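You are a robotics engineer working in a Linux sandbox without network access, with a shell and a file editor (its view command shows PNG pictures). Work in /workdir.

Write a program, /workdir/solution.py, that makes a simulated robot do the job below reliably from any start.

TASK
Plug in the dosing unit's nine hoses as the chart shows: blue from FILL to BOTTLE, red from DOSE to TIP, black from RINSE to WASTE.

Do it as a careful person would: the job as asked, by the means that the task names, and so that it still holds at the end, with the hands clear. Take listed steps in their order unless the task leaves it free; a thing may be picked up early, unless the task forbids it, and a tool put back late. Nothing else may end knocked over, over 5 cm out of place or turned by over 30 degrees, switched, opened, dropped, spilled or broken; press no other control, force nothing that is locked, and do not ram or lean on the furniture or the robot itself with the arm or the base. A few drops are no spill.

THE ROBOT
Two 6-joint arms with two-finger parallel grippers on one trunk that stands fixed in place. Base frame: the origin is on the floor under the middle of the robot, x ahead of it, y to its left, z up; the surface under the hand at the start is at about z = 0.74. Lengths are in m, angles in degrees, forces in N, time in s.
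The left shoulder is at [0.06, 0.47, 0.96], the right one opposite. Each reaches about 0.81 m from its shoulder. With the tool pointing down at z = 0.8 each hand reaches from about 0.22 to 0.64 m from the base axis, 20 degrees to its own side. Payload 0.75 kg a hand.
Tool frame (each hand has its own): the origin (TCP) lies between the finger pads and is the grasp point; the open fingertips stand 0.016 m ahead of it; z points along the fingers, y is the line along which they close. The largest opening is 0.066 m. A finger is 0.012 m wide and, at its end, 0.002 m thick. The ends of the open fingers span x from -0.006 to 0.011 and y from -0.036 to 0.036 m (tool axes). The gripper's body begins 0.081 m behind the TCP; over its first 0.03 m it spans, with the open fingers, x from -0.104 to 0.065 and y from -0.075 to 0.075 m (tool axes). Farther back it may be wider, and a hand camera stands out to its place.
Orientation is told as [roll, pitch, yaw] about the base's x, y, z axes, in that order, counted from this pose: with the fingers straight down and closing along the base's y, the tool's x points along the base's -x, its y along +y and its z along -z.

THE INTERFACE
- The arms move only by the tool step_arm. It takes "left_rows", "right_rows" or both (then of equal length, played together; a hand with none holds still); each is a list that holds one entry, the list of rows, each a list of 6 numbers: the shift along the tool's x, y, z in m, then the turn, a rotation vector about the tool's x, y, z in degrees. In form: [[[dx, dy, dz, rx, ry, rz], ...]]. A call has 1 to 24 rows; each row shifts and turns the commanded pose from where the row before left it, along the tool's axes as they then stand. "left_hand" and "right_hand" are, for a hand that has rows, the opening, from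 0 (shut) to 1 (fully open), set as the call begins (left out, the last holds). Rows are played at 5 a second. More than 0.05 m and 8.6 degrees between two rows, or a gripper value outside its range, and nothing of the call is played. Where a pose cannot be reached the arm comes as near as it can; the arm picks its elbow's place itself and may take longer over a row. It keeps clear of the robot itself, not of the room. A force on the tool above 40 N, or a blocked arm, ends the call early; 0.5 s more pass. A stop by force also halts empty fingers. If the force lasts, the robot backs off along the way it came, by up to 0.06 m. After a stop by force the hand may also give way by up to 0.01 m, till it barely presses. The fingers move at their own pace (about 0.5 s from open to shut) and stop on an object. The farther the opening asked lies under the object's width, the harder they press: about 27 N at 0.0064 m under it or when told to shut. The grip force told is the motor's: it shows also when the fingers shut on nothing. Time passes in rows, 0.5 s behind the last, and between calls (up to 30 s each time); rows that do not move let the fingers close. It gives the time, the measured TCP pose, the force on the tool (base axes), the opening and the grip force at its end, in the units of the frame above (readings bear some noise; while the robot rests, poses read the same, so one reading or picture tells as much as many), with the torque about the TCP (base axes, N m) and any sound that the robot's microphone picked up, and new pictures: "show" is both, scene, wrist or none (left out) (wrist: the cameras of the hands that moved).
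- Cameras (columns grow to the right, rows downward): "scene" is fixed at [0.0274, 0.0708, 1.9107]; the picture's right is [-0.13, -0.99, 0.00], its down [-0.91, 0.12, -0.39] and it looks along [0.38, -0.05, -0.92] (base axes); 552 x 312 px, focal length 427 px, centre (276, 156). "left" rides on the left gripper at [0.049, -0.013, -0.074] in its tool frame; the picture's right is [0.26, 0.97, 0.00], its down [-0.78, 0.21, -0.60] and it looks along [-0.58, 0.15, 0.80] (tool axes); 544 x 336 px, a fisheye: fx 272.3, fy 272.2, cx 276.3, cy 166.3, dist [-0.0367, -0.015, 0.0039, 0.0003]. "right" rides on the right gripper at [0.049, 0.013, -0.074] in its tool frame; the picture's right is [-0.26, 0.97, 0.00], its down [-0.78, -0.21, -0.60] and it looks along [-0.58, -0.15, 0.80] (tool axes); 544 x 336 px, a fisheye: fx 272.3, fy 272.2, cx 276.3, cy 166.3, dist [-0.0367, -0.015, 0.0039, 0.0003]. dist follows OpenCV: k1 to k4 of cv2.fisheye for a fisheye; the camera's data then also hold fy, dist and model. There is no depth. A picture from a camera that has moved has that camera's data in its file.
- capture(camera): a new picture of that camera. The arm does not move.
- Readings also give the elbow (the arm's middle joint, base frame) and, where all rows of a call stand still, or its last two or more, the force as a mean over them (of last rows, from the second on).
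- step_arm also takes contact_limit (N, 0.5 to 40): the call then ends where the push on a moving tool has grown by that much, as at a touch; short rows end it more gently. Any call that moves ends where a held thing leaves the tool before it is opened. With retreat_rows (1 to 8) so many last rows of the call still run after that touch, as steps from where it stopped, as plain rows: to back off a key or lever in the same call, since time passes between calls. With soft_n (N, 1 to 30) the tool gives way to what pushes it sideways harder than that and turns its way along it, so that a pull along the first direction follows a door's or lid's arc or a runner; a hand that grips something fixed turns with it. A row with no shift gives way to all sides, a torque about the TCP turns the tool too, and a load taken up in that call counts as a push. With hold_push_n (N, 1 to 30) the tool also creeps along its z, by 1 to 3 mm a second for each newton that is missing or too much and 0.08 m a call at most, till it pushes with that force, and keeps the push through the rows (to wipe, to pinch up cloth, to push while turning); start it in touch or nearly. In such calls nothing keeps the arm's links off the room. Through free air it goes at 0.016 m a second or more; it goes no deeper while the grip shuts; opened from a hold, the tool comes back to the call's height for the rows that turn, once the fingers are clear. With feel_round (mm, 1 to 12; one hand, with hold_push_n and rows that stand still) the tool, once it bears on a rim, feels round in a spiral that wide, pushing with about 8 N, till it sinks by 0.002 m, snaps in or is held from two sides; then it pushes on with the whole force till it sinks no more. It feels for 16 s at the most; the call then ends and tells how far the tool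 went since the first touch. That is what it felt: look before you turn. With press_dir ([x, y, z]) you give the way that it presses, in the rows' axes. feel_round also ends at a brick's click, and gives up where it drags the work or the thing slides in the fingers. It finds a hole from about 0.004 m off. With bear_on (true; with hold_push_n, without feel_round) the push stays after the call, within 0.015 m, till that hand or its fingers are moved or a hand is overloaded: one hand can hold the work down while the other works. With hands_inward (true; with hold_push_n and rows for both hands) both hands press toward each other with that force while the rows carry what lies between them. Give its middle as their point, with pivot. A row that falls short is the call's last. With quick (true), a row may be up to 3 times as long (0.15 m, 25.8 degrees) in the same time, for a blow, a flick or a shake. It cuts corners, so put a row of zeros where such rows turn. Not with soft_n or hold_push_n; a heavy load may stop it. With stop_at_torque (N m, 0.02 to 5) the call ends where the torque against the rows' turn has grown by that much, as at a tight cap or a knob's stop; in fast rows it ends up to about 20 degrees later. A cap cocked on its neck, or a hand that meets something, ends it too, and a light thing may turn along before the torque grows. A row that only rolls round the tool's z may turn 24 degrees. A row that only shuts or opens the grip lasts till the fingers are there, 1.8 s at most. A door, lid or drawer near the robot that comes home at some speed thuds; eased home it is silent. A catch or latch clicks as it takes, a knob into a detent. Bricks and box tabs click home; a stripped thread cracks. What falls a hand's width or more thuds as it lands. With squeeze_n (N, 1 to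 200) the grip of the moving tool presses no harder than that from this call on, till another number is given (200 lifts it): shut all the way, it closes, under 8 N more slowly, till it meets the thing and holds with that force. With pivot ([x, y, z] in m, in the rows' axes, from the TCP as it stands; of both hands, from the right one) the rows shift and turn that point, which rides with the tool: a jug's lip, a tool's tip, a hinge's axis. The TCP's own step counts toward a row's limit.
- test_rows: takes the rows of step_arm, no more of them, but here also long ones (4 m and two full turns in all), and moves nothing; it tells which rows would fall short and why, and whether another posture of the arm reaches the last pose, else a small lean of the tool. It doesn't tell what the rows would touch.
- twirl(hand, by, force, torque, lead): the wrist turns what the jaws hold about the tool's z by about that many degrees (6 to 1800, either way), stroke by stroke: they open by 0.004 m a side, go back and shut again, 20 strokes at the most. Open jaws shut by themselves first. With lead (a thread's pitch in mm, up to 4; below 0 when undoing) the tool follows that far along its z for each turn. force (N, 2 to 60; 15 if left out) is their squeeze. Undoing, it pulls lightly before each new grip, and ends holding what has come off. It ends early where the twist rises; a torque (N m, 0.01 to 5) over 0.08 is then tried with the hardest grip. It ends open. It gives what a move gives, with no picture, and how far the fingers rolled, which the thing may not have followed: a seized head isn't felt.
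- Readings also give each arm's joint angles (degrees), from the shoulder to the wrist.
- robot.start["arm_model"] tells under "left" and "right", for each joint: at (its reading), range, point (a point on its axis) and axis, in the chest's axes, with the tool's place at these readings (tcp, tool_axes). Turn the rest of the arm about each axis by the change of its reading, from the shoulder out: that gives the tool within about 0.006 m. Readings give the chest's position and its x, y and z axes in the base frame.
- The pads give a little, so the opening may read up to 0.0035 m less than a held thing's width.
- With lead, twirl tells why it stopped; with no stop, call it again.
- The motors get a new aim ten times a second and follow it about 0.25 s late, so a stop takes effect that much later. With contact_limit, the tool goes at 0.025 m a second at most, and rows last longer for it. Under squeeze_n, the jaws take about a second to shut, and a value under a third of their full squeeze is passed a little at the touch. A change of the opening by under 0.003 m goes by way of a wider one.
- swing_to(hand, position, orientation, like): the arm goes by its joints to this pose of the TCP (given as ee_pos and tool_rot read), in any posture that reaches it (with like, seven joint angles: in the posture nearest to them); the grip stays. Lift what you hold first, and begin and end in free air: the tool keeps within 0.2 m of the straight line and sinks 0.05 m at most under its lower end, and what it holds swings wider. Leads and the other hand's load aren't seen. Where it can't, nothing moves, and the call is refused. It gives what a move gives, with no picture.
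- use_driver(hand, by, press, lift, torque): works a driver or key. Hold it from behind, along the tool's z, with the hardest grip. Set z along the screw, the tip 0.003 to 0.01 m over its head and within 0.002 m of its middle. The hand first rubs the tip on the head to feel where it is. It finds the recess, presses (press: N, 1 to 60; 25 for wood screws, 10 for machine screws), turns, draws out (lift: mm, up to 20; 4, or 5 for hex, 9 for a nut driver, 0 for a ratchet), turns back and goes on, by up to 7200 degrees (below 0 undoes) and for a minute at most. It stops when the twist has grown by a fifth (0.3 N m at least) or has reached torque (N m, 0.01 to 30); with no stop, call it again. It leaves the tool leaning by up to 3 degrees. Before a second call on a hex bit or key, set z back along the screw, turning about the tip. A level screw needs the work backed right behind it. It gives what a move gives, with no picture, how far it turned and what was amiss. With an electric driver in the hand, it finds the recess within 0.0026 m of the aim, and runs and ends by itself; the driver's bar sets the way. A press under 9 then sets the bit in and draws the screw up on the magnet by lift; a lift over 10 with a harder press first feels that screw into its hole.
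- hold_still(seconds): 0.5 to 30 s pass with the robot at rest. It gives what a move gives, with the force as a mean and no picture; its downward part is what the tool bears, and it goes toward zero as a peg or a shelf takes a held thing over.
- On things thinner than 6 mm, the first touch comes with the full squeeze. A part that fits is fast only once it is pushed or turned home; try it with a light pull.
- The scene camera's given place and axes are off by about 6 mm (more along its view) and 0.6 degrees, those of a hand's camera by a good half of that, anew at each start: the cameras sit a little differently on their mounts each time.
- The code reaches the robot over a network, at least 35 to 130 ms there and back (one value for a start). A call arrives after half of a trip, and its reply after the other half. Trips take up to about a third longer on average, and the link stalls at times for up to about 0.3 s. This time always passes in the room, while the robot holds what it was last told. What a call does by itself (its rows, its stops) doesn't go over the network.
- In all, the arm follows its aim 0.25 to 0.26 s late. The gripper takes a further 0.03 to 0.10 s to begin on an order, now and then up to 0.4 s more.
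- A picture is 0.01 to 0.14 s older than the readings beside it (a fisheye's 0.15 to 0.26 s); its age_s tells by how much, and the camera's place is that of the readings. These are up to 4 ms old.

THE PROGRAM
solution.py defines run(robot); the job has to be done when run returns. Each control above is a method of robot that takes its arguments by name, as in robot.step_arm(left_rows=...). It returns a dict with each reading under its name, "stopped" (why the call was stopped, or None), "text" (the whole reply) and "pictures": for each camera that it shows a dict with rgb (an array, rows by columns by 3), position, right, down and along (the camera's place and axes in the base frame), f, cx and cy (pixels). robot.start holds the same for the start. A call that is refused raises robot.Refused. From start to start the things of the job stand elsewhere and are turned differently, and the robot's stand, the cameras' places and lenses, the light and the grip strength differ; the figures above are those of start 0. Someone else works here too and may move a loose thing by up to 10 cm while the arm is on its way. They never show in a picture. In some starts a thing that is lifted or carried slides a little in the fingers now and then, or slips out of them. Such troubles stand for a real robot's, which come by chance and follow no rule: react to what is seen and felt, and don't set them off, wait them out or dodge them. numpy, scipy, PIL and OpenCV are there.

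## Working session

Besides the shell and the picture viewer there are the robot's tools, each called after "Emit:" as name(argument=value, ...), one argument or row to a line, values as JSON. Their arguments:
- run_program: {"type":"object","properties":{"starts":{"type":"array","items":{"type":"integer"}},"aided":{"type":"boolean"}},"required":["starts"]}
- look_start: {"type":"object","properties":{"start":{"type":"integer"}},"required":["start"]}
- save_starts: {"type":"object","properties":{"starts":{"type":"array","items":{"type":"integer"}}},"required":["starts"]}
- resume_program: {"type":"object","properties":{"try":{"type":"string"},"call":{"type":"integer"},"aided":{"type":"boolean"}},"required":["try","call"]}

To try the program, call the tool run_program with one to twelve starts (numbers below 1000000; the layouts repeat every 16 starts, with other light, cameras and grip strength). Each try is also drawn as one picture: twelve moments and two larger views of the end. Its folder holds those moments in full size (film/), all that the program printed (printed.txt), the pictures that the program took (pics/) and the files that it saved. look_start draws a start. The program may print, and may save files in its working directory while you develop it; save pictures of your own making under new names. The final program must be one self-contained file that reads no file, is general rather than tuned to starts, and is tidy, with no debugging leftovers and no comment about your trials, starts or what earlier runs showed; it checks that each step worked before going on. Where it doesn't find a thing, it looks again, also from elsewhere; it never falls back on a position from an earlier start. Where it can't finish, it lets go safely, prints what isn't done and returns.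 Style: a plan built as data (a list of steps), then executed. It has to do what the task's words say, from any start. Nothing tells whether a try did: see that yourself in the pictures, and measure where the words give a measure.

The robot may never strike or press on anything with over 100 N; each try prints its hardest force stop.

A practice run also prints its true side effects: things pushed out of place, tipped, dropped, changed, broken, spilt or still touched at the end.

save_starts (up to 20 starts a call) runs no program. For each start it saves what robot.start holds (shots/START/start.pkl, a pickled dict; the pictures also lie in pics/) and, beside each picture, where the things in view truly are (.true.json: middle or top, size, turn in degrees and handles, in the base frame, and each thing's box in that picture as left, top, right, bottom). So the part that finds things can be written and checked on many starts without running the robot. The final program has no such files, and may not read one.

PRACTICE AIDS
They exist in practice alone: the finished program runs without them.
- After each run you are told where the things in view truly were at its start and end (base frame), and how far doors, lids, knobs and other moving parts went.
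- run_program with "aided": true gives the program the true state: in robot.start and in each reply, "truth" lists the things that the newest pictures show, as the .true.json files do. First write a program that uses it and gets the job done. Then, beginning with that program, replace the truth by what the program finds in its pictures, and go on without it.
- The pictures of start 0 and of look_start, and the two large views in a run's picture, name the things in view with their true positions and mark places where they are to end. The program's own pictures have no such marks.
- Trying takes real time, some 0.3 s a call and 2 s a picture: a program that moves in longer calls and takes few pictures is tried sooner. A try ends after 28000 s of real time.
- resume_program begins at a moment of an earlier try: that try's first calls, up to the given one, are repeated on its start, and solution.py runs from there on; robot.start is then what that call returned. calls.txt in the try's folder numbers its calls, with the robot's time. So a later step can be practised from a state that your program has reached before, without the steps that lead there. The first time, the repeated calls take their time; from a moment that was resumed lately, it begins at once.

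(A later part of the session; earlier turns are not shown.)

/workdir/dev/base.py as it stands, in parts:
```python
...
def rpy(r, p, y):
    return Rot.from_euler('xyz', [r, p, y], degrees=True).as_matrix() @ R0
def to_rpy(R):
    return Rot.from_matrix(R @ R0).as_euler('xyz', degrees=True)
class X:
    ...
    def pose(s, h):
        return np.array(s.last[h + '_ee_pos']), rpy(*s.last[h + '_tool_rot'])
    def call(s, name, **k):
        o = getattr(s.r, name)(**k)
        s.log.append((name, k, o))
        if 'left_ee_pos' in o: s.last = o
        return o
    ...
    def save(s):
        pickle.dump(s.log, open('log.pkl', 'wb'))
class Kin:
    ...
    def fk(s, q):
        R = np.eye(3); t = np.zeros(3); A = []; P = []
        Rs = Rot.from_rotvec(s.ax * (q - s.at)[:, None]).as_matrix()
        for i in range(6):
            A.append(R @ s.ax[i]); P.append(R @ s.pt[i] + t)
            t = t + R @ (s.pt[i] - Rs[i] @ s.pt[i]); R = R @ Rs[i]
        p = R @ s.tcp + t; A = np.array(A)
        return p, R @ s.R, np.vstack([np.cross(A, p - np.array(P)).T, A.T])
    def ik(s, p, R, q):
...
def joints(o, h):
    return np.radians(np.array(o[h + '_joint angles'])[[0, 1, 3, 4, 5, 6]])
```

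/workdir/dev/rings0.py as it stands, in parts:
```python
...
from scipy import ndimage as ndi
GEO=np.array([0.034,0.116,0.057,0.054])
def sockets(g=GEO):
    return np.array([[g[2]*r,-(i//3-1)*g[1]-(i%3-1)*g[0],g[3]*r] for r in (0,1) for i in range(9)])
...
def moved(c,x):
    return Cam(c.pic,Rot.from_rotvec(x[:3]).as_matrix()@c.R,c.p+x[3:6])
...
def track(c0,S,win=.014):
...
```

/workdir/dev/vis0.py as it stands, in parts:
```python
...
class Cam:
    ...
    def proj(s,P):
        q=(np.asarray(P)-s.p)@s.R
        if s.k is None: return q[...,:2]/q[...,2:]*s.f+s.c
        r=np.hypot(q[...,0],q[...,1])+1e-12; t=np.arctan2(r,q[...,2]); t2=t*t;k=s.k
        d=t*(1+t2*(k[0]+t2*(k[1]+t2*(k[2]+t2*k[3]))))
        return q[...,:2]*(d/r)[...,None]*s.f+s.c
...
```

```bash
cd /workdir; cat > t5.py <<'E'
import sys; sys.path.insert(0,'dev')
from rings0 import *
from base import *
np.set_printoptions(linewidth=220,suppress=True,precision=2)
Ru=Rot.from_euler('z',-0.025).as_matrix();pu=np.array([.4238,-.086,.774])
out={}
for run,h,x0 in (('runs/005_start16','left',[.025,.012,-.09,.003,-.006,-.002]),('runs/005_start0','left',[.03,.02,-.09,-.003,-.008,0]),('runs/003_start0','right',[0,0,.015,0,0,0]),('runs/005_start0','right',[0,0,.015,0,0,0])):
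    L=pickle.load(open(run+'/log.pkl','rb'));res=[]
    for n,(_,_,o) in enumerate(L):
        if h not in o.get('pictures',{}) or n==0 or h+'_ee_pos' not in o: continue
        c=Cam(o['pictures'][h]);c0=moved(Cam(c.pic,Ru.T@c.R,Ru.T@(c.p-pu)),np.array(x0))
        t=track(c0,sockets(),.012)
        if t is None or len(set(t[1][0]))<5 or t[2]>.35: continue
        res.append((n,{k:v for k,v in o.items() if k!='pictures'},t))
    out[run,h]=(h,L[0][2]['arm_model'][h],res);print(run,h,len(res))
pickle.dump(out,open('v/tracks.pkl','wb'))
# geometry refinement
allr=[r for v in out.values() for r in v[2]]
from scipy.sparse import lil_matrix
def res(x):
    S=sockets(np.r_[0.034,x[:3]])
    return np.concatenate([((moved(t[0],x[4+6*j:10+6*j]).proj(S[t[1][0]]+DIRS[t[1][1]]*x[3])-t[1][2])*t[1][3]).sum(1)/.25 for j,(_,_,t) in enumerate(allr)])
N=[len(t[1][0]) for _,_,t in allr];sp=lil_matrix((sum(N),4+6*len(N)),dtype=int);sp[:,:4]=1;i=0
for j,n in enumerate(N): sp[i:i+n,4+6*j:10+6*j]=1;i+=n
r=least_squares(res,np.r_[GEO[1:],.008,np.zeros(6*len(N))],jac_sparsity=sp,loss='soft_l1',x_scale='jac',max_nfev=40,tr_options=dict(atol=1e-10,btol=1e-10))
print(np.round(r.x[:4]*1000,2),np.std(r.fun)*.25)
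E
time python3 t5.py
cat > t6.py <<'E'
import sys; sys.path.insert(0,'dev')
from rings0 import *
from base import *
np.set_printoptions(linewidth=220,suppress=True,precision=2)
out=pickle.load(open('v/tracks.pkl','rb'))
def grav(K,q):
    # gravity moments of point masses at elbow, wrist and hand about each joint
    R=np.eye(3);t=np.zeros(3);A=[];P=[];Rs=Rot.from_rotvec(K.ax*(q-K.at)[:,None]).as_matrix()
    for i in range(6):
        A.append(R@K.ax[i]);P.append(R@K.pt[i]+t);t=t+R@(K.pt[i]-Rs[i]@K.pt[i]);R=R@Rs[i]
    hand=R@(K.tcp-0.11*K.R[:,2])+t
    M=[(1,(P[1]+P[2])/2,1.4),(2,(P[2]+P[4])/2,1.0),(3,P[4],.5),(4,P[5],.4),(5,hand,.7)]
    return np.array([sum(np.cross(c-P[j],[0,0,-9.81*m])@A[j] for l,c,m in M if l>=j) for j in range(6)])
for key,(h,m,res) in out.items():
    K=Kin(m);D=[]
    for n,o,t in res:
        p=np.array(o[h+'_ee_pos']);R=rpy(*o[h+'_tool_rot']);q=K.ik(p,R,joints(o,h));c=Cam(t[0].pic)
        D.append((n,q,R.T@c.R,R.T@(c.p-p),t[0],np.linalg.cholesky(np.linalg.inv(t[3]+np.diag([1e-3**2]*3+[1.5e-4**2]*3))).T,grav(K,q)))
    print(key,'mount spread',np.std([d[3] for d in D],0)*1000,np.mean([d[3] for d in D],0)*1000)
    for mode in (0,1):
      def err(x):
        E=[]
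        Ru=Rot.from_euler('z',x[2]).as_matrix();pu=np.array([x[0],x[1],.774])
        for n,q,Rc,pc,c,W,g in D:
            p,R,_=K.fk(q+x[3:9]+mode*x[15:21]*g)
            Rw=Ru.T@R@Rot.from_rotvec(x[9:12]).as_matrix()@Rc;pw=Ru.T@(p+R@(pc+x[12:15])-pu)
            E.append(np.r_[Rot.from_matrix(Rw@c.R.T).as_rotvec(),pw-c.p])
        return np.array(E)
      x0=np.r_[.4238,-.086,-.025,np.zeros(18)];sd=np.r_[.005,.005,.01,.01,.01,.01,.04,.04,.04,[.006]*3,[.003]*3,[.005]*3,[.03]*3]
      r=least_squares(lambda x:np.r_[np.concatenate([d[5]@e for d,e in zip(D,err(x))]),(x-x0)/sd],x0,x_scale=sd)
      x=r.x;E=err(x)
      print(mode,'unit',x[:3]*[1000,1000,57.3],'off',np.degrees(x[3:9]),'cam',np.degrees(x[9:12]),x[12:15]*1000,'comp deg/Nm',np.degrees(x[15:]))
      print('  rms deg',np.degrees(E[:,:3].std(0)),'mm',E[:,3:].std(0)*1000,'chi',np.sqrt(np.mean(r.fun**2)))
    if key[0].endswith('16'):
      for d,e in zip(D,E): print('    ',d[0],np.degrees(e[:3]),e[3:]*1000,d[6])
E
python3 t6.py
```

```text
runs/005_start16 left 22
runs/005_start0 left 22
runs/003_start0 right 10
runs/005_start0 right 25
[115.99  54.85  56.02   7.87] 0.15172009686086355
('runs/005_start16', 'left') mount spread [0.15 0.16 0.16] [ 48.45 -13.55 -74.22]
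0 unit [413.33 -73.81  -0.3 ] off [ 0.81 -0.83  0.86 -0.35  1.66 -3.12] cam [1.62 0.77 0.02] [ 2.06 -0.61  3.9 ] comp deg/Nm [0. 0. 0. 0. 0. 0.]
  rms deg [0.1  0.13 0.15] mm [0.59 0.34 0.73] chi 2.3482014836786074
1 unit [413.07 -75.13  -0.17] off [ 0.8  -0.82  0.74  0.09  0.93 -3.16] cam [ 0.67  1.15 -0.  ] [4.19 1.11 3.45] comp deg/Nm [-0.    0.02 -0.07 -1.67  0.08  0.07]
  rms deg [0.1  0.17 0.12] mm [0.53 0.27 0.75] chi 2.1640538650033734
     84 [ 0.06 -0.23  0.28] [-1.11  0.44 -1.42] [ 0.   12.35  5.38  0.35  0.01  0.  ]
     85 [-0.25 -0.34  0.23] [ 0.47 -0.13 -0.31] [ 0.   13.16  5.27  0.33 -0.02  0.  ]
     86 [-0.2   0.09 -0.16] [-0.48  0.37  1.19] [ 0.   12.28  5.63  0.3   0.23  0.  ]
     87 [ 0.07 -0.24 -0.11] [-0.98  0.09 -2.07] [ 0.   13.14  5.7   0.31  0.19  0.  ]
     88 [-0.21 -0.    0.1 ] [-0.45 -0.44  0.38] [ 0.   14.47  5.77  0.29  0.06  0.  ]
     89 [-0.02 -0.07 -0.21] [-0.39  0.4   0.49] [ 0.   13.34  5.9   0.29  0.31  0.  ]
     90 [ 0.01 -0.49 -0.04] [ 0.29 -0.01 -1.92] [ 0.   15.08  6.05  0.54  0.    0.  ]
     91 [-0.08  0.27 -0.22] [ 0.03 -0.49  0.72] [ 0.   14.36  5.77  0.05  0.42  0.  ]
     92 [ 0.11 -0.39 -0.16] [-1.39  0.23 -0.09] [ 0.   15.32  6.32  0.52  0.16  0.  ]
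     93 [ 0.04 -0.02  0.04] [ 0.4  -0.04  0.05] [ 0.   13.4   5.44  0.16  0.33  0.  ]
     95 [0.02 0.1  0.05] [ 0.38 -0.21  0.32] [ 0.   13.43  5.48  0.15  0.34  0.  ]
     97 [0.03 0.02 0.02] [0.15 0.04 0.17] [ 0.   13.38  5.44  0.16  0.33  0.  ]
     99 [ 0.09  0.   -0.02] [ 0.25  0.27 -0.31] [ 0.   13.29  5.39  0.16  0.32  0.  ]
     101 [ 0.01 -0.04  0.06] [ 0.65 -0.06  0.09] [ 0.   13.33  5.44  0.16  0.33  0.  ]
     103 [ 0.05 -0.09  0.02] [ 0.39  0.2  -0.36] [ 0.   13.21  5.37  0.15  0.33  0.  ]
     105 [-0.01 -0.15 -0.03] [ 0.05 -0.37 -0.14] [ 0.   13.28  5.45  0.16  0.34  0.  ]
     107 [ 0.02 -0.01 -0.03] [-0.52 -0.09  0.01] [ 0.   13.47  5.58  0.17  0.35  0.  ]
     109 [ 0.04 -0.01  0.  ] [ 0.18  0.22 -0.47] [ 0.   13.36  5.47  0.16  0.34  0.  ]
     111 [0.03 0.03 0.02] [ 0.07 -0.09  0.1 ] [ 0.   13.34  5.48  0.16  0.33  0.  ]
     113 [ 0.01  0.04 -0.03] [0.2 0.4 0.2] [ 0.   13.33  5.48  0.16  0.34  0.  ]
     115 [ 0.06  0.03 -0.  ] [ 0.19  0.15 -0.21] [ 0.   13.34  5.49  0.16  0.35  0.  ]
     117 [0.05 0.04 0.01] [ 0.11 -0.16 -0.19] [ 0.   13.33  5.48  0.16  0.34  0.  ]
('runs/005_start0', 'left') mount spread [0.16 0.2  0.19] [ 47.75 -12.59 -74.16]
0 unit [413.83 -72.7   -0.41] off [ 0.86 -0.81  0.94 -0.42  1.59 -3.21] cam [1.5  1.21 0.03] [ 5.9  -2.07  0.05] comp deg/Nm [0. 0. 0. 0. 0. 0.]
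  rms deg [0.1  0.13 0.15] mm [0.56 0.38 0.71] chi 2.3176379069554987
1 unit [413.64 -74.27  -0.28] off [ 0.84 -0.58  0.66  0.03  0.87 -3.2 ] cam [0.53 1.62 0.05] [ 8.09 -0.49 -0.72] comp deg/Nm [ 0.    0.01 -0.06 -1.78  0.    0.02]
  rms deg [0.09 0.18 0.12] mm [0.51 0.31 0.74] chi 2.103507960971017
('runs/003_start0', 'right') mount spread [0.13 0.15 0.16] [ 48.23  12.91 -73.5 ]
0 unit [440.62 -67.16  -1.61] off [ 0.09  0.61  0.12 -3.84 -1.26  2.37] cam [ 0.43  1.9  -0.19] [-12.88  18.06   3.79] comp deg/Nm [0. 0. 0. 0. 0. 0.]
  rms deg [0.05 0.29 0.15] mm [1.06 0.47 1.57] chi 3.2747989877450405
1 unit [438.95 -66.22  -1.72] off [-0.03  1.36  0.07 -3.32 -1.4   2.22] cam [ 0.3   1.44 -0.21] [-13.04  19.73   0.41] comp deg/Nm [-0.   -0.03  0.   -0.25  1.84 -0.  ]
  rms deg [0.13 0.31 0.13] mm [1.   0.48 1.56] chi 3.1630887926294555
('runs/005_start0', 'right') mount spread [0.17 0.22 0.16] [ 48.29  12.61 -73.62]
0 unit [433.8  -84.55  -0.89] off [ 0.21  0.41  0.39 -3.54 -0.38  2.28] cam [-0.6   0.62 -0.08] [-8.92  2.54  2.23] comp deg/Nm [0. 0. 0. 0. 0. 0.]
  rms deg [0.17 0.24 0.26] mm [0.66 0.5  0.92] chi 2.9343472131160726
1 unit [433.78 -83.96  -1.01] off [ 0.28  0.67  0.53 -3.34 -0.2   2.16] cam [-0.24  0.91 -0.06] [-7.38  1.84  2.11] comp deg/Nm [-0.   -0.03 -0.1  -1.36 -0.72 -0.03]
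  rms deg [0.17 0.25 0.24] mm [0.6  0.55 0.86] chi 2.749232122166026
real	0m6.413s
user	0m7.244s
sys	0m0.202s
```

```bash
cd /workdir; sed -i 's/GEO=np.array(\[0.034,0.116,0.057,0.054\])/GEO=np.array([0.034,0.116,0.055,0.056])/' dev/rings0.py; python3 t5.py; sed -i "s/if key\[0\].endswith('16'):/if key[0].endswith('5_start0'):/" t6.py; python3 t6.py | cut -c1-200; python3 -c "
import json
for i in range(16):
    d=json.load(open(f'shots/{i}/pics/000_scene.true.json')); print(i,sorted(set(t['foot_top_z'][0] for t in d['things'] if 'size' in t)),end='; ')"
```

```text
runs/005_start16 left 22
runs/005_start0 left 22
runs/003_start0 right 10
runs/005_start0 right 25
[115.99  54.8   56.06   7.87] 0.1540033005812818
('runs/005_start16', 'left') mount spread [0.15 0.16 0.16] [ 48.45 -13.55 -74.22]
0 unit [418.87 -77.36  -0.54] off [ 0.98 -0.04  0.08 -1.2   0.08 -2.81] cam [0.22 0.02 0.03] [1.17 2.18 4.62] comp deg/Nm [0. 0. 0. 0. 0. 0.]
  rms deg [0.04 0.11 0.04] mm [0.23 0.22 0.34] chi 0.8956543735827815
1 unit [418.98 -77.7   -0.55] off [ 0.96  0.14  0.18 -1.15  0.13 -2.88] cam [0.24 0.01 0.03] [1.27 1.97 4.39] comp deg/Nm [-0.   -0.01 -0.04 -0.05 -0.    0.01]
  rms deg [0.04 0.11 0.04] mm [0.22 0.21 0.34] chi 0.8730239940397376
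('runs/005_start0', 'left') mount spread [0.16 0.2  0.19] [ 47.75 -12.59 -74.16]
0 unit [419.44 -76.32  -0.66] off [ 1.03 -0.01  0.14 -1.27  0.06 -2.88] cam [0.14 0.47 0.05] [5.04 0.56 0.83] comp deg/Nm [0. 0. 0. 0. 0. 0.]
  rms deg [0.05 0.11 0.04] mm [0.22 0.24 0.35] chi 0.8897585061634528
1 unit [419.64 -76.81  -0.68] off [ 0.99  0.4   0.07 -1.23  0.12 -2.95] cam [0.18 0.46 0.06] [5.09 0.2  0.34] comp deg/Nm [ 0.   -0.02 -0.02 -0.07 -0.06  0.01]
  rms deg [0.04 0.11 0.04] mm [0.22 0.21 0.36] chi 0.8363273778667885
     84 [-0.09 -0.27 -0.1 ] [-0.19  0.46 -1.05] [ 0.   12.36  5.38  0.35  0.01  0.  ]
     85 [-0.12 -0.11 -0.02] [-0.07  0.34 -0.23] [ 0.   13.17  5.28  0.33 -0.02  0.  ]
     86 [ 0.02 -0.28  0.02] [-0.64 -0.33 -0.55] [ 0.   12.26  5.61  0.31  0.21  0.  ]
     87 [-0.06 -0.21 -0.07] [-0.38  0.07 -0.92] [ 0.   13.14  5.69  0.3   0.19  0.  ]
     88 [-0.05  0.01  0.06] [ 0.07  0.09 -0.07] [ 0.   14.48  5.78  0.29  0.06  0.  ]
     89 [ 0.04 -0.08 -0.03] [0.08 0.02 0.06] [ 0.   13.36  5.91  0.3   0.31  0.  ]
     90 [ 0.   -0.05 -0.01] [-0.01 -0.04 -0.14] [ 0.   15.08  6.05  0.54  0.    0.  ]
     91 [-0.03  0.06  0.03] [-0.07 -0.48  0.1 ] [ 0.   14.34  5.76  0.06  0.42  0.  ]
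     92 [ 0.03 -0.12 -0.04] [-0.4   0.06 -0.3 ] [ 0.   15.32  6.32  0.52  0.16  0.  ]
     93 [0.03 0.03 0.  ] [0.04 0.21 0.4 ] [ 0.   13.37  5.42  0.16  0.32  0.  ]
     95 [-0.01  0.    0.04] [-0.09 -0.24  0.09] [ 0.   13.42  5.48  0.16  0.34  0.  ]
     97 [ 0.05  0.01 -0.03] [-0.21  0.12  0.05] [ 0.   13.39  5.45  0.15  0.33  0.  ]
     99 [ 0.03  0.01 -0.02] [-0.08  0.09  0.19] [ 0.   13.26  5.39  0.16  0.32  0.  ]
     101 [0.02 0.03 0.02] [ 0.22 -0.02  0.23] [ 0.   13.3   5.43  0.15  0.33  0.  ]
     103 [0.04 0.12 0.02] [-0.05 -0.1   0.21] [ 0.   13.17  5.37  0.15  0.33  0.  ]
     105 [-0.03 -0.03 -0.05] [ 0.08  0.02 -0.11] [ 0.   13.26  5.47  0.15  0.34  0.  ]
     107 [-0.   -0.06  0.02] [ 0.13  0.01 -0.2 ] [ 0.   13.45  5.57  0.16  0.35  0.  ]
     109 [0.04 0.05 0.08] [ 0.42  0.35 -0.02] [ 0.   13.37  5.5   0.16  0.34  0.  ]
     111 [0.02 0.05 0.  ] [-0.16  0.07  0.37] [ 0.   13.33  5.48  0.16  0.33  0.  ]
     113 [ 0.01  0.01 -0.01] [-0.07 -0.13 -0.16] [ 0.   13.33  5.49  0.15  0.34  0.  ]
     115 [-0.04  0.01 -0.03] [ 0.12 -0.04 -0.08] [ 0.   13.35  5.49  0.15  0.35  0.  ]
     117 [0.02 0.1  0.05] [ 0.08 -0.09  0.22] [ 0.   13.34  5.48  0.16  0.34  0.  ]
('runs/003_start0', 'right') mount spread [0.13 0.15 0.16] [ 48.23  12.91 -73.5 ]
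0 unit [434.09 -79.68  -1.16] off [ 0.11  0.23 -0.23 -3.3  -0.81  1.15] cam [ 0.37  0.2  -0.02] [-0.5   4.54  4.63] comp deg/Nm [0. 0. 0. 0. 0. 0.]
  rms deg [0.07 0.57 0.08] mm [0.82 0.27 0.87] chi 1.372656096868766
1 unit [433.75 -79.15  -1.17] off [ 0.04  0.78 -0.34 -3.12 -0.69  1.08] cam [ 0.13  0.04 -0.03] [-0.78  5.28  2.65] comp deg/Nm [ 0.   -0.02 -0.01 -0.18  0.35 -0.  ]
  rms deg [0.06 0.55 0.06] mm [0.82 0.3  0.81] chi 1.3159639062632034
('runs/005_start0', 'right') mount spread [0.17 0.22 0.16] [ 48.29  12.61 -73.62]
0 unit [434.52 -83.05  -0.91] off [ 0.18  0.41 -0.33 -3.24 -0.53  1.05] cam [ 0.02 -0.17 -0.04] [-1.37  0.71  4.47] comp deg/Nm [0. 0. 0. 0. 0. 0.]
  rms deg [0.13 0.2  0.21] mm [0.48 0.45 0.51] chi 1.980952635400785
1 unit [434.43 -83.51  -0.9 ] off [ 0.2   0.61 -0.29 -3.24 -0.59  1.09] cam [-0.07 -0.33 -0.04] [-2.13  0.69  4.27] comp deg/Nm [ 0.   -0.02  0.02  0.66  0.21 -0.  ]
  rms deg [0.12 0.21 0.21] mm [0.47 0.43 0.54] chi 1.9571531035233518
     2 [ 0.25 -0.9   0.03] [-1.61 -0.68 -2.25] [ 0.    8.18  4.66  0.07  0.3  -0.  ]
     3 [ 0.18 -0.27 -0.14] [ 0.42 -0.07 -0.54] [ 0.    8.2   3.49 -0.03  0.59 -0.  ]
     4 [-0.39 -0.3   0.95] [ 0.24 -1.21 -0.25] [ 0.    8.2   3.89 -0.04  0.26 -0.  ]
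     5 [ 0.19 -0.26 -0.05] [-0.01  0.13 -0.89] [ 0.    8.23  3.92 -0.01  0.28 -0.  ]
     6 [ 0.2  -0.06  0.09] [ 0.07  0.03 -0.43] [ 0.    9.3   3.62 -0.08  0.49 -0.  ]
     7 [-0.01  0.13 -0.15] [-0.23 -0.31 -0.28] [ 0.    8.82  3.53 -0.08  0.65 -0.  ]
     8 [ 0.02  0.02 -0.08] [-0.28  0.05 -0.26] [ 0.    8.86  3.59  0.03  0.61 -0.  ]
     9 [-0.03 -0.08 -0.09] [ 0.56  0.28 -0.12] [ 0.    9.92  3.5  -0.04  0.59 -0.  ]
     10 [ 0.02 -0.05 -0.04] [-0.05  0.24  0.12] [ 0.    9.87  4.01 -0.28  0.5  -0.  ]
     11 [-0.06  0.04 -0.15] [-0.3   0.46 -0.24] [ 0.    9.58  4.12  0.05  0.62 -0.  ]
     12 [-0.08  0.    0.02] [ 0.02 -0.01 -0.16] [ 0.   10.45  3.79  0.03  0.73 -0.  ]
     13 [-0.01 -0.09  0.07] [ 0.08  0.08 -0.22] [ 0.   10.54  4.71 -0.26  0.25 -0.  ]
     14 [ 0.    0.03 -0.04] [ 0.53 -0.35 -0.24] [ 0.    9.45  2.92 -0.15  0.69 -0.  ]
     16 [ 0.19  0.07 -0.13] [0.05 0.68 0.91] [ 0.    9.48  2.96 -0.16  0.68 -0.  ]
     18 [0.01 0.01 0.  ] [-0.19 -0.63  0.21] [ 0.    9.4   2.9  -0.15  0.69 -0.  ]
     20 [0.01 0.05 0.  ] [-0.21 -0.19  0.2 ] [ 0.    9.25  2.81 -0.14  0.7  -0.  ]
     22 [-0.03  0.07 -0.05] [0.35 0.17 0.13] [ 0.    9.26  2.82 -0.14  0.69 -0.  ]
     24 [-0.01  0.02  0.24] [-1.17  0.99  0.14] [ 0.    9.29  2.86 -0.14  0.69 -0.  ]
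     26 [-0.02  0.01  0.  ] [ 0.2  -0.31 -0.13] [ 0.    9.3   2.88 -0.15  0.69 -0.  ]
     28 [0.03 0.05 0.04] [-0.05 -0.15 -0.04] [ 0.    9.31  2.82 -0.15  0.7  -0.  ]
     30 [ 0.03  0.06 -0.02] [-0.08 -0.23  0.04] [ 0.    9.3   2.82 -0.15  0.7  -0.  ]
     32 [0.02 0.04 0.03] [-0.22 -0.13  0.32] [ 0.    9.24  2.86 -0.15  0.68 -0.  ]
     34 [ 0.01  0.05 -0.08] [ 0.18 -0.03  0.16] [ 0.    9.26  2.84 -0.14  0.69 -0.  ]
     36 [ 0.02  0.1  -0.  ] [ 0.51  0.01 -0.08] [ 0.    9.32  2.82 -0.14  0.7  -0.  ]
     38 [0.   0.04 0.02] [-0.08 -0.24  0.04] [ 0.    9.32  2.83 -0.15  0.7  -0.  ]
0 [0.74]; 1 [0.74]; 2 [0.74, 0.741]; 3 [0.74]; 4 [0.74]; 5 [0.74]; 6 [0.74]; 7 [0.74]; 8 [0.74]; 9 [0.74]; 10 [0.74]; 11 [0.739, 0.74]; 12 [0.74, 0.743]; 13 [0.74]; 14 [0.74]; 15 [0.74]; 
```

```bash
cd /workdir; cat > dev/x2.py <<'E'
np.set_printoptions(linewidth=220,suppress=True,precision=2)
LIM=np.radians([[-172,172],[-100,67],[12,174],[-172,172],[14,122],[-172,172]])
class A:
    def __init__(s,x,h,off):
        s.x=x;s.h=h;s.K=Kin(x.r.start['arm_model'][h]);s.off=np.radians(off);s.qc=s.q();s.qd=s.qc.copy()
    def q(s):
        o=s.x.last;return s.K.ik(*s.x.pose(s.h),joints(o,s.h))
    def true(s,q=None):
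        return s.K.fk((s.q() if q is None else q)+s.off)[:2]
    def ik(s,p,R,seed=None):
        q=s.K.ik(np.array(p,float),R,(s.qd if seed is None else seed)+s.off)-s.off
        assert np.linalg.norm(s.true(q)[0]-p)<1e-4 and (q>LIM[:,0]).all() and (q<LIM[:,1]).all(),np.degrees(q)
        return q
    def swing(s,q):
        p,R,_=s.K.fk(q);d=np.degrees(q)
        o=s.x.call('swing_to',hand=s.h,position=list(map(float,p)),orientation=list(map(float,to_rpy(R))),like=[float(v) for v in np.insert(d,2,0)])
        s.qc=q.copy();s.qd=q.copy();s.rep(o,'swing');return o
    def rep(s,o,tag=''):
        q=s.q();p,R=s.true(q);pd,Rd=s.true(s.qd)
        print(len(s.x.log)-1,s.h,tag,'t',o['time'],'p',np.round(p*1000,1),'err',np.round((p-pd)*1000,1),np.round(np.degrees(Rot.from_matrix(R@Rd.T).as_rotvec()),1),'lag',np.degrees(s.qc-q),'F',o[s.h+'_ft_force'],'gap',o[s.h+'_finger_gap'],o['stopped'] or '',[l for l in o['text'].split('\n') if not l.startswith(('left_','right_','chest','time','left joints','right joints','stops so'))])
    def play(s,Q,hand=None,show=None,tag='',**k):
        rows=[];p0,R0_,_=s.K.fk(s.qc)
        for q in Q:
            p,R,_=s.K.fk(q);rows.append([*map(float,R0_.T@(p-p0)),*map(float,np.degrees(Rot.from_matrix(R0_.T@R).as_rotvec()))]);p0,R0_=p,R
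        while rows:
            a={s.h+'_rows':[rows[:24]]};rows=rows[24:]
            if hand is not None:a[s.h+'_hand']=hand
            if show and not rows:a['show']=show
            o=s.x.call('step_arm',**a,**k)
            if o['stopped'] or 'out of reach' in o['text']: break
        s.qc=Q[-1].copy();s.x.cm[len(s.x.log)-1]=(s.h,s.qc.copy(),s.qd.copy());s.rep(o,tag)
        if 'out of reach' in o['text'] or (o['stopped'] and 'passed' in o['stopped']): raise RuntimeError('halt')
        return o
    def line(s,p,R,v=.025,w=6,ff=0,still=0,ease=True,**k):
        p=np.array(p,float);p0,R0_=s.true(s.qd);rv=Rot.from_matrix(R0_.T@R).as_rotvec()
        n=max(1,int(np.ceil((1.5 if ease else 1)*max(np.linalg.norm(p-p0)/v,np.degrees(np.linalg.norm(rv))/w)-1e-6)));Q=[];q=s.qd
        for t in np.arange(1,n+1)/n:
            if ease:t=t*t*(3-2*t)
            q=s.ik(p0+t*(p-p0),R0_@Rot.from_rotvec(rv*t).as_matrix(),q);Q.append(q+ff)
        s.qd=q
        return s.play(Q+[Q[-1]]*still,**k)
E
cat dev/base.py dev/x2.py > solution.py; cat >> solution.py <<'E'
def run(robot):
    x=X(robot);x.cm={}
    try:
        a=A(x,'right',[0.18,0.41,-0.33,-3.24,-0.53,1.05]);face=0.4345
        R=rpy(0,-20,0)
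        a.swing(a.ik([.36,-.25,.92],R))
        for y in (-0.235,-0.08):
            a.line([.36,y,.85],R,show='wrist',hand=0.2)
            a.line([.37,y,.79],R,show='wrist')
            for i in range(3):
                a.line([.40,y,.79],R,v=(.008,.008,.004)[i],ease=False,tag='app')
                a.line([.37,y,.79],R,v=.015,tag='back')
            a.line([.39,y,.79],R,v=.008,ease=False,tag='app')
            for i in range(6): a.line([.392+.002*i,y,.79],R,tag='step')
            a.line([.39,y+.02,.775],R,hand=0.0)
            for d in (-.005,0,.005,.01,.015,.02,.01,0): a.line([face-.01+d,y+.02,.775],R,v=.005,tag='push %g'%d)
            a.line([.38,y+.02,.775],R)
            for d in (.005,0,-.005,-.01,-.015,-.02,-.01,0): a.line([.38,y+.02,.757+d],R,v=.005,tag='down %g'%d)
            a.line([.37,y,.83],R)
        a.swing(a.ik([.37,-.08,.85],R))
        a.swing(a.qd+.002)
        a.swing(a.ik([.33,-.3,1.0],rpy(0,-20,170)))
        a.swing(a.ik([.33,-.3,1.0],rpy(0,-20,0),np.radians([30,0,100,-20,60,40])))
    finally:
        x.save(); pickle.dump(x.cm,open('cm.pkl','wb'))
E
```

```text
(no output)
```

Emit:
run_program(
  starts=[0],
  aided=true,
)

```text
start 0: the program crashed; ended at 37 s after 30 calls; force stops 1, the hardest at 49 N; side effects: none; picture: runs/006_start0/film.png
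truly, at the start (base frame, m): blue hose middle [0.473, 0.152, 0.743]; blue hose plug middle [0.358, 0.118, 0.746], turned -178.0 degrees; blue hose plug middle [0.589, 0.186, 0.746], turned -144.0 degrees; blue hose middle [0.474, -0.379, 0.743]; blue hose plug middle [0.358, -0.349, 0.746], turned 132.0 degrees; blue hose plug middle [0.589, -0.415, 0.746], turned 164.0 degrees; blue hose middle [0.488, 0.309, 0.744]; blue hose plug middle [0.37, 0.285, 0.746], turned -137.0 degrees; blue hose plug middle [0.607, 0.322, 0.746], turned 175.0 degrees; red hose middle [0.355, -0.51, 0.743]; red hose plug middle [0.236, -0.531, 0.746], turned -177.0 degrees; red hose plug middle [0.473, -0.49, 0.746], turned -159.0 degrees; red hose middle [0.493, 0.313, 0.743]; red hose plug middle [0.396, 0.384, 0.746], turned 147.0 degrees; red hose plug middle [0.588, 0.239, 0.746], turned 163.0 degrees; red hose middle [0.457, -0.31, 0.743]
truly, at the end (base frame, m): blue hose middle [0.473, 0.152, 0.743]; blue hose plug middle [0.358, 0.118, 0.746], turned -178.0 degrees; blue hose plug middle [0.589, 0.186, 0.746], turned -144.0 degrees; blue hose middle [0.474, -0.379, 0.743]; blue hose plug middle [0.358, -0.349, 0.746], turned 132.0 degrees; blue hose plug middle [0.589, -0.415, 0.746], turned 164.0 degrees; blue hose middle [0.488, 0.309, 0.744]; blue hose plug middle [0.37, 0.285, 0.746], turned -137.0 degrees; blue hose plug middle [0.607, 0.322, 0.746], turned 175.0 degrees; red hose middle [0.355, -0.51, 0.743]; red hose plug middle [0.473, -0.49, 0.746], turned -159.0 degrees; red hose middle [0.493, 0.313, 0.743]; red hose plug middle [0.396, 0.384, 0.746], turned 147.0 degrees; red hose plug middle [0.588, 0.239, 0.746], turned 163.0 degrees; red hose middle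 [0.457, -0.31, 0.743]; red hose plug middle [0.337, -0.303, 0.746], turned 170.0 degrees
 p [ 423.5 -215.1  765.4] err [-21.   -0.1  -9.6] [-1.2  2.5 -1.2] lag [-1.72 -0.18 -1.64 -1.09 -1.4  -1.75] F [-29.2, -14.6, 13.9] gap 0.0  []
24 right push 0.01 t 29.9 p [ 423.8 -214.   764. ] err [-10.7   1.  -11. ] [-0.7  1.6 -0.9] lag [-0.96 -1.16 -0.31 -0.65 -0.55 -1.24] F [-6.7, 1.5, 5.4] gap 0.0  []
25 right push 0 t 31.1 p [ 421.  -219.7  761.2] err [ -3.5  -4.7 -13.8] [-1.2  1.4 -0.1] lag [ 0.19 -1.84  0.1  -0.14 -0.02  0.24] F [6.1, 6.5, -5.5] gap 0.0  []
26 right  t 32.5 p [ 378.6 -220.   763.7] err [ -1.4  -5.  -11.3] [-0.8  1.3 -0.3] lag [ 0.54 -1.65  0.14 -0.69  0.26  0.76] F [4.7, 2.8, -5.9] gap 0.0  []
27 right down 0.005 t 34.0 p [ 379.9 -218.5  759.1] err [-0.1 -3.5 -2.9] [-0.4  0.6 -0.4] lag [ 0.43 -0.36  0.05 -0.91 -0.23  0.89] F [-0.2, -0.3, 2.6] gap 0.0  []
28 right down 0 t 35.2 p [ 380.2 -218.2  757.1] err [ 0.2 -3.2  0.1] [-0.5  0.5 -0.2] lag [ 0.36  0.08  0.04 -1.08 -0.57  1.29] F [-5.3, -4.2, 12.6] gap 0.0  []
29 right down -0.005 t 36.2 p [ 380.5 -217.9  757. ] err [ 0.5 -2.9  5. ] [-0.6  0.1 -0. ] lag [ 0.18  0.85 -0.08 -1.03 -1.15  1.52] F [-14.1, -9.3, 29.4] gap 0.0  []
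30 right down -0.01 t 37.4 p [ 380.2 -220.3  757.1] err [ 0.2 -5.3 10.1] [-1.2 -0.  -0.1] lag [ 0.15  1.74 -0.33 -1.53 -2.18  2.21] F [-2.7, -3.3, 2.0] gap 0.0 stopped in row 2 (right hand): the force on the tool passed its limit at 49 N (the readings are from after the stop); the commanded pose is now the measured one ['stopped in row 2 (right hand): the force on the tool passed its limit at 49 N (the readings are from after the stop); the commanded pose is now the measured one']
Traceback (most recent call last):
  File "solution.py", line 125, in run
    for d in (.005,0,-.005,-.01,-.015,-.02,-.01,0): a.line([.38,y+.02,.757+d],R,v=.005,tag='down %g'%d)
                                                    ~~~~~~^^^^^^^^^^^^^^^^^^^^^^^^^^^^^^^^^^^^^^^^^^^^^
  File "solution.py", line 107, in line
    return s.play(Q+[Q[-1]]*still,**k)
           ~~~~~~^^^^^^^^^^^^^^^^^^^^^
  File "solution.py", line 98, in play
    if 'out of reach' in o['text'] or (o['stopped'] and 'passed' in o['stopped']): raise RuntimeError('halt')
                                                                                   ^^^^^^^^^^^^^^^^^^^^^^^^^^
RuntimeError: halt
```

```bash
cd /workdir; cut -c1-230 $(ls -d runs/* | tail -1)/printed.txt | head -52
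```

```text
1 right swing t 1.8 p [ 359.2 -251.2  913.3] err [-0.8 -1.2 -6.7] [-0.9  1.  -0.3] lag [ 0.04 -1.13  0.18 -0.11 -0.47 -0.09] F [4.5, 4.0, -0.1] gap 0.066  []
2 right  t 3.4 p [ 360.5 -237.2  848.6] err [ 0.5 -2.2 -1.4] [-0.2  0.5 -0.4] lag [ 0.4  -0.24  0.17 -0.62 -0.37  0.56] F [0.5, 0.8, 3.0] gap 0.013  []
3 right  t 4.9 p [ 368.8 -236.3  788.1] err [-1.2 -1.3 -1.9] [-0.3  0.7  0.2] lag [ 0.17 -0.22  0.05 -1.13 -0.23  1.4 ] F [0.0, 0.1, 3.1] gap 0.013  []
4 right app t 6.3 p [ 394.8 -238.   785. ] err [-5.2 -3.  -5. ] [-0.6  0.9  0. ] lag [-0.11 -0.33 -0.57 -0.42 -0.17  0.31] F [-5.3, -4.8, 1.4] gap 0.013  []
5 right back t 7.5 p [ 368.  -238.9  779. ] err [ -2.   -3.9 -11. ] [-1.1  1.1 -0.1] lag [ 0.2  -1.73  0.16  0.08  0.03  0.03] F [6.0, 4.9, -4.4] gap 0.013  []
6 right app t 9.0 p [ 395.4 -238.9  784. ] err [-4.6 -3.9 -6. ] [-0.7  0.5  0.2] lag [-0.08 -0.43 -0.82  0.73  0.28 -0.57] F [-4.7, -4.3, 1.8] gap 0.013  []
7 right back t 10.2 p [ 368.6 -238.9  779.7] err [ -1.4  -3.9 -10.3] [-1.2  1.1 -0.1] lag [ 0.23 -1.7   0.32 -0.06 -0.23  0.23] F [4.9, 5.5, -4.3] gap 0.013  []
8 right app t 12.5 p [ 395.2 -237.5  784.6] err [-4.8 -2.5 -5.4] [-0.7  0.5  0.2] lag [-0.28 -0.44 -0.65  0.64  0.08 -0.64] F [-5.3, -4.5, 1.7] gap 0.013  []
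9 right back t 13.7 p [ 367.6 -238.2  779.4] err [ -2.4  -3.2 -10.6] [-1.1  1.1 -0.1] lag [ 0.07 -1.69  0.2   0.01 -0.09 -0.01] F [6.1, 4.7, -4.8] gap 0.013  []
10 right app t 14.9 p [ 385.7 -237.   784.9] err [-4.3 -2.  -5.1] [-0.7  0.5  0.3] lag [-0.25 -0.47 -0.51  0.38  0.07 -0.27] F [-4.8, -3.8, 2.1] gap 0.013  []
11 right step t 15.8 p [ 386.8 -237.5  784.8] err [-5.2 -2.5 -5.2] [-0.7  0.5  0.2] lag [-0.3  -0.38 -0.72  0.56  0.12 -0.59] F [-5.3, -3.9, 1.6] gap 0.013  []
12 right step t 16.6 p [ 388.9 -237.2  785. ] err [-5.1 -2.2 -5. ] [-0.7  0.5  0.2] lag [-0.34 -0.38 -0.65  0.52  0.04 -0.58] F [-4.6, -4.5, 1.5] gap 0.013  []
13 right step t 17.4 p [ 390.9 -237.7  785.1] err [-5.1 -2.7 -4.9] [-0.7  0.5  0.2] lag [-0.27 -0.32 -0.72  0.55  0.06 -0.55] F [-5.2, -4.1, 1.1] gap 0.013  []
14 right step t 18.3 p [ 393.6 -238.5  784.8] err [-4.4 -3.5 -5.2] [-0.8  0.6  0.2] lag [-0.13 -0.41 -0.62  0.4  -0.06 -0.27] F [-4.5, -4.9, 1.5] gap 0.013  []
15 right step t 19.1 p [ 395.3 -237.6  785.2] err [-4.7 -2.6 -4.8] [-0.7  0.5  0.2] lag [-0.26 -0.34 -0.65  0.54 -0.   -0.51] F [-5.6, -4.6, 2.2] gap 0.013  []
16 right step t 19.9 p [ 397.7 -237.4  784.6] err [-4.3 -2.4 -5.4] [-0.7  0.5  0.2] lag [-0.25 -0.49 -0.54  0.6   0.03 -0.57] F [-5.1, -4.2, 2.2] gap 0.013  []
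17 right  t 21.0 p [ 386.2 -220.9  768.8] err [-3.8 -5.9 -6.2] [-0.8  0.9 -0. ] lag [ 0.3  -0.48 -0.67 -0.35  0.07  0.59] F [-5.3, -5.0, 3.3] gap 0.0  []
18 right push -0.005 t 23.5 p [ 414.3 -218.2  768.9] err [-5.2 -3.2 -6.1] [-0.9  0.9  0.1] lag [-0.16 -0.5  -0.52 -0.06 -0.22  0.08] F [-4.8, -5.2, 2.3] gap 0.0  []
19 right push 0 t 24.5 p [ 420.1 -217.3  769.4] err [-4.4 -2.3 -5.6] [-0.9  0.8  0. ] lag [-0.25 -0.57 -0.24  0.09 -0.44 -0.2 ] F [-5.9, -5.4, 1.8] gap 0.0  []
20 right push 0.005 t 25.6 p [ 423.7 -217.9  768.8] err [-5.8 -2.9 -6.2] [-0.7  1.1  0. ] lag [-0.15 -0.47 -0.53 -0.47 -0.24  0.34] F [-5.8, -3.7, 3.0] gap 0.0  []
21 right push 0.01 t 26.6 p [ 423.8 -216.9  767.6] err [-10.7  -1.9  -7.4] [-0.7  1.5 -0.8] lag [-0.67 -0.41 -0.85 -0.73 -0.61 -0.75] F [-16.9, -9.3, 8.3] gap 0.0  []
22 right push 0.015 t 27.6 p [ 423.8 -216.4  766.8] err [-15.7  -1.4  -8.2] [-0.8  2.  -1.2] lag [-1.12 -0.21 -1.31 -1.01 -0.94 -1.37] F [-22.0, -10.1, 10.4] gap 0.0  []
23 right push 0.02 t 28.6 p [ 423.5 -215.1  765.4] err [-21.   -0.1  -9.6] [-1.2  2.5 -1.2] lag [-1.72 -0.18 -1.64 -1.09 -1.4  -1.75] F [-29.2, -14.6, 13.9] gap 0.0  []
24 right push 0.01 t 29.9 p [ 423.8 -214.   764. ] err [-10.7   1.  -11. ] [-0.7  1.6 -0.9] lag [-0.96 -1.16 -0.31 -0.65 -0.55 -1.24] F [-6.7, 1.5, 5.4] gap 0.0  []
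25 right push 0 t 31.1 p [ 421.  -219.7  761.2] err [ -3.5  -4.7 -13.8] [-1.2  1.4 -0.1] lag [ 0.19 -1.84  0.1  -0.14 -0.02  0.24] F [6.1, 6.5, -5.5] gap 0.0  []
26 right  t 32.5 p [ 378.6 -220.   763.7] err [ -1.4  -5.  -11.3] [-0.8  1.3 -0.3] lag [ 0.54 -1.65  0.14 -0.69  0.26  0.76] F [4.7, 2.8, -5.9] gap 0.0  []
27 right down 0.005 t 34.0 p [ 379.9 -218.5  759.1] err [-0.1 -3.5 -2.9] [-0.4  0.6 -0.4] lag [ 0.43 -0.36  0.05 -0.91 -0.23  0.89] F [-0.2, -0.3, 2.6] gap 0.0  []
28 right down 0 t 35.2 p [ 380.2 -218.2  757.1] err [ 0.2 -3.2  0.1] [-0.5  0.5 -0.2] lag [ 0.36  0.08  0.04 -1.08 -0.57  1.29] F [-5.3, -4.2, 12.6] gap 0.0  []
29 right down -0.005 t 36.2 p [ 380.5 -217.9  757. ] err [ 0.5 -2.9  5. ] [-0.6  0.1 -0. ] lag [ 0.18  0.85 -0.08 -1.03 -1.15  1.52] F [-14.1, -9.3, 29.4] gap 0.0  []
30 right down -0.01 t 37.4 p [ 380.2 -220.3  757.1] err [ 0.2 -5.3 10.1] [-1.2 -0.  -0.1] lag [ 0.15  1.74 -0.33 -1.53 -2.18  2.21] F [-2.7, -3.3, 2.0] gap 0.0 stopped in row 2 (right hand): the force on the tool passed its limit 
Traceback (most recent call last):
  File "solution.py", line 125, in run
    for d in (.005,0,-.005,-.01,-.015,-.02,-.01,0): a.line([.38,y+.02,.757+d],R,v=.005,tag='down %g'%d)
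                                                    ~~~~~~^^^^^^^^^^^^^^^^^^^^^^^^^^^^^^^^^^^^^^^^^^^^^
  File "solution.py", line 107, in line
    return s.play(Q+[Q[-1]]*still,**k)
           ~~~~~~^^^^^^^^^^^^^^^^^^^^^
  File "solution.py", line 98, in play
    if 'out of reach' in o['text'] or (o['stopped'] and 'passed' in o['stopped']): raise RuntimeError('halt')
                                                                                   ^^^^^^^^^^^^^^^^^^^^^^^^^^
RuntimeError: halt
```

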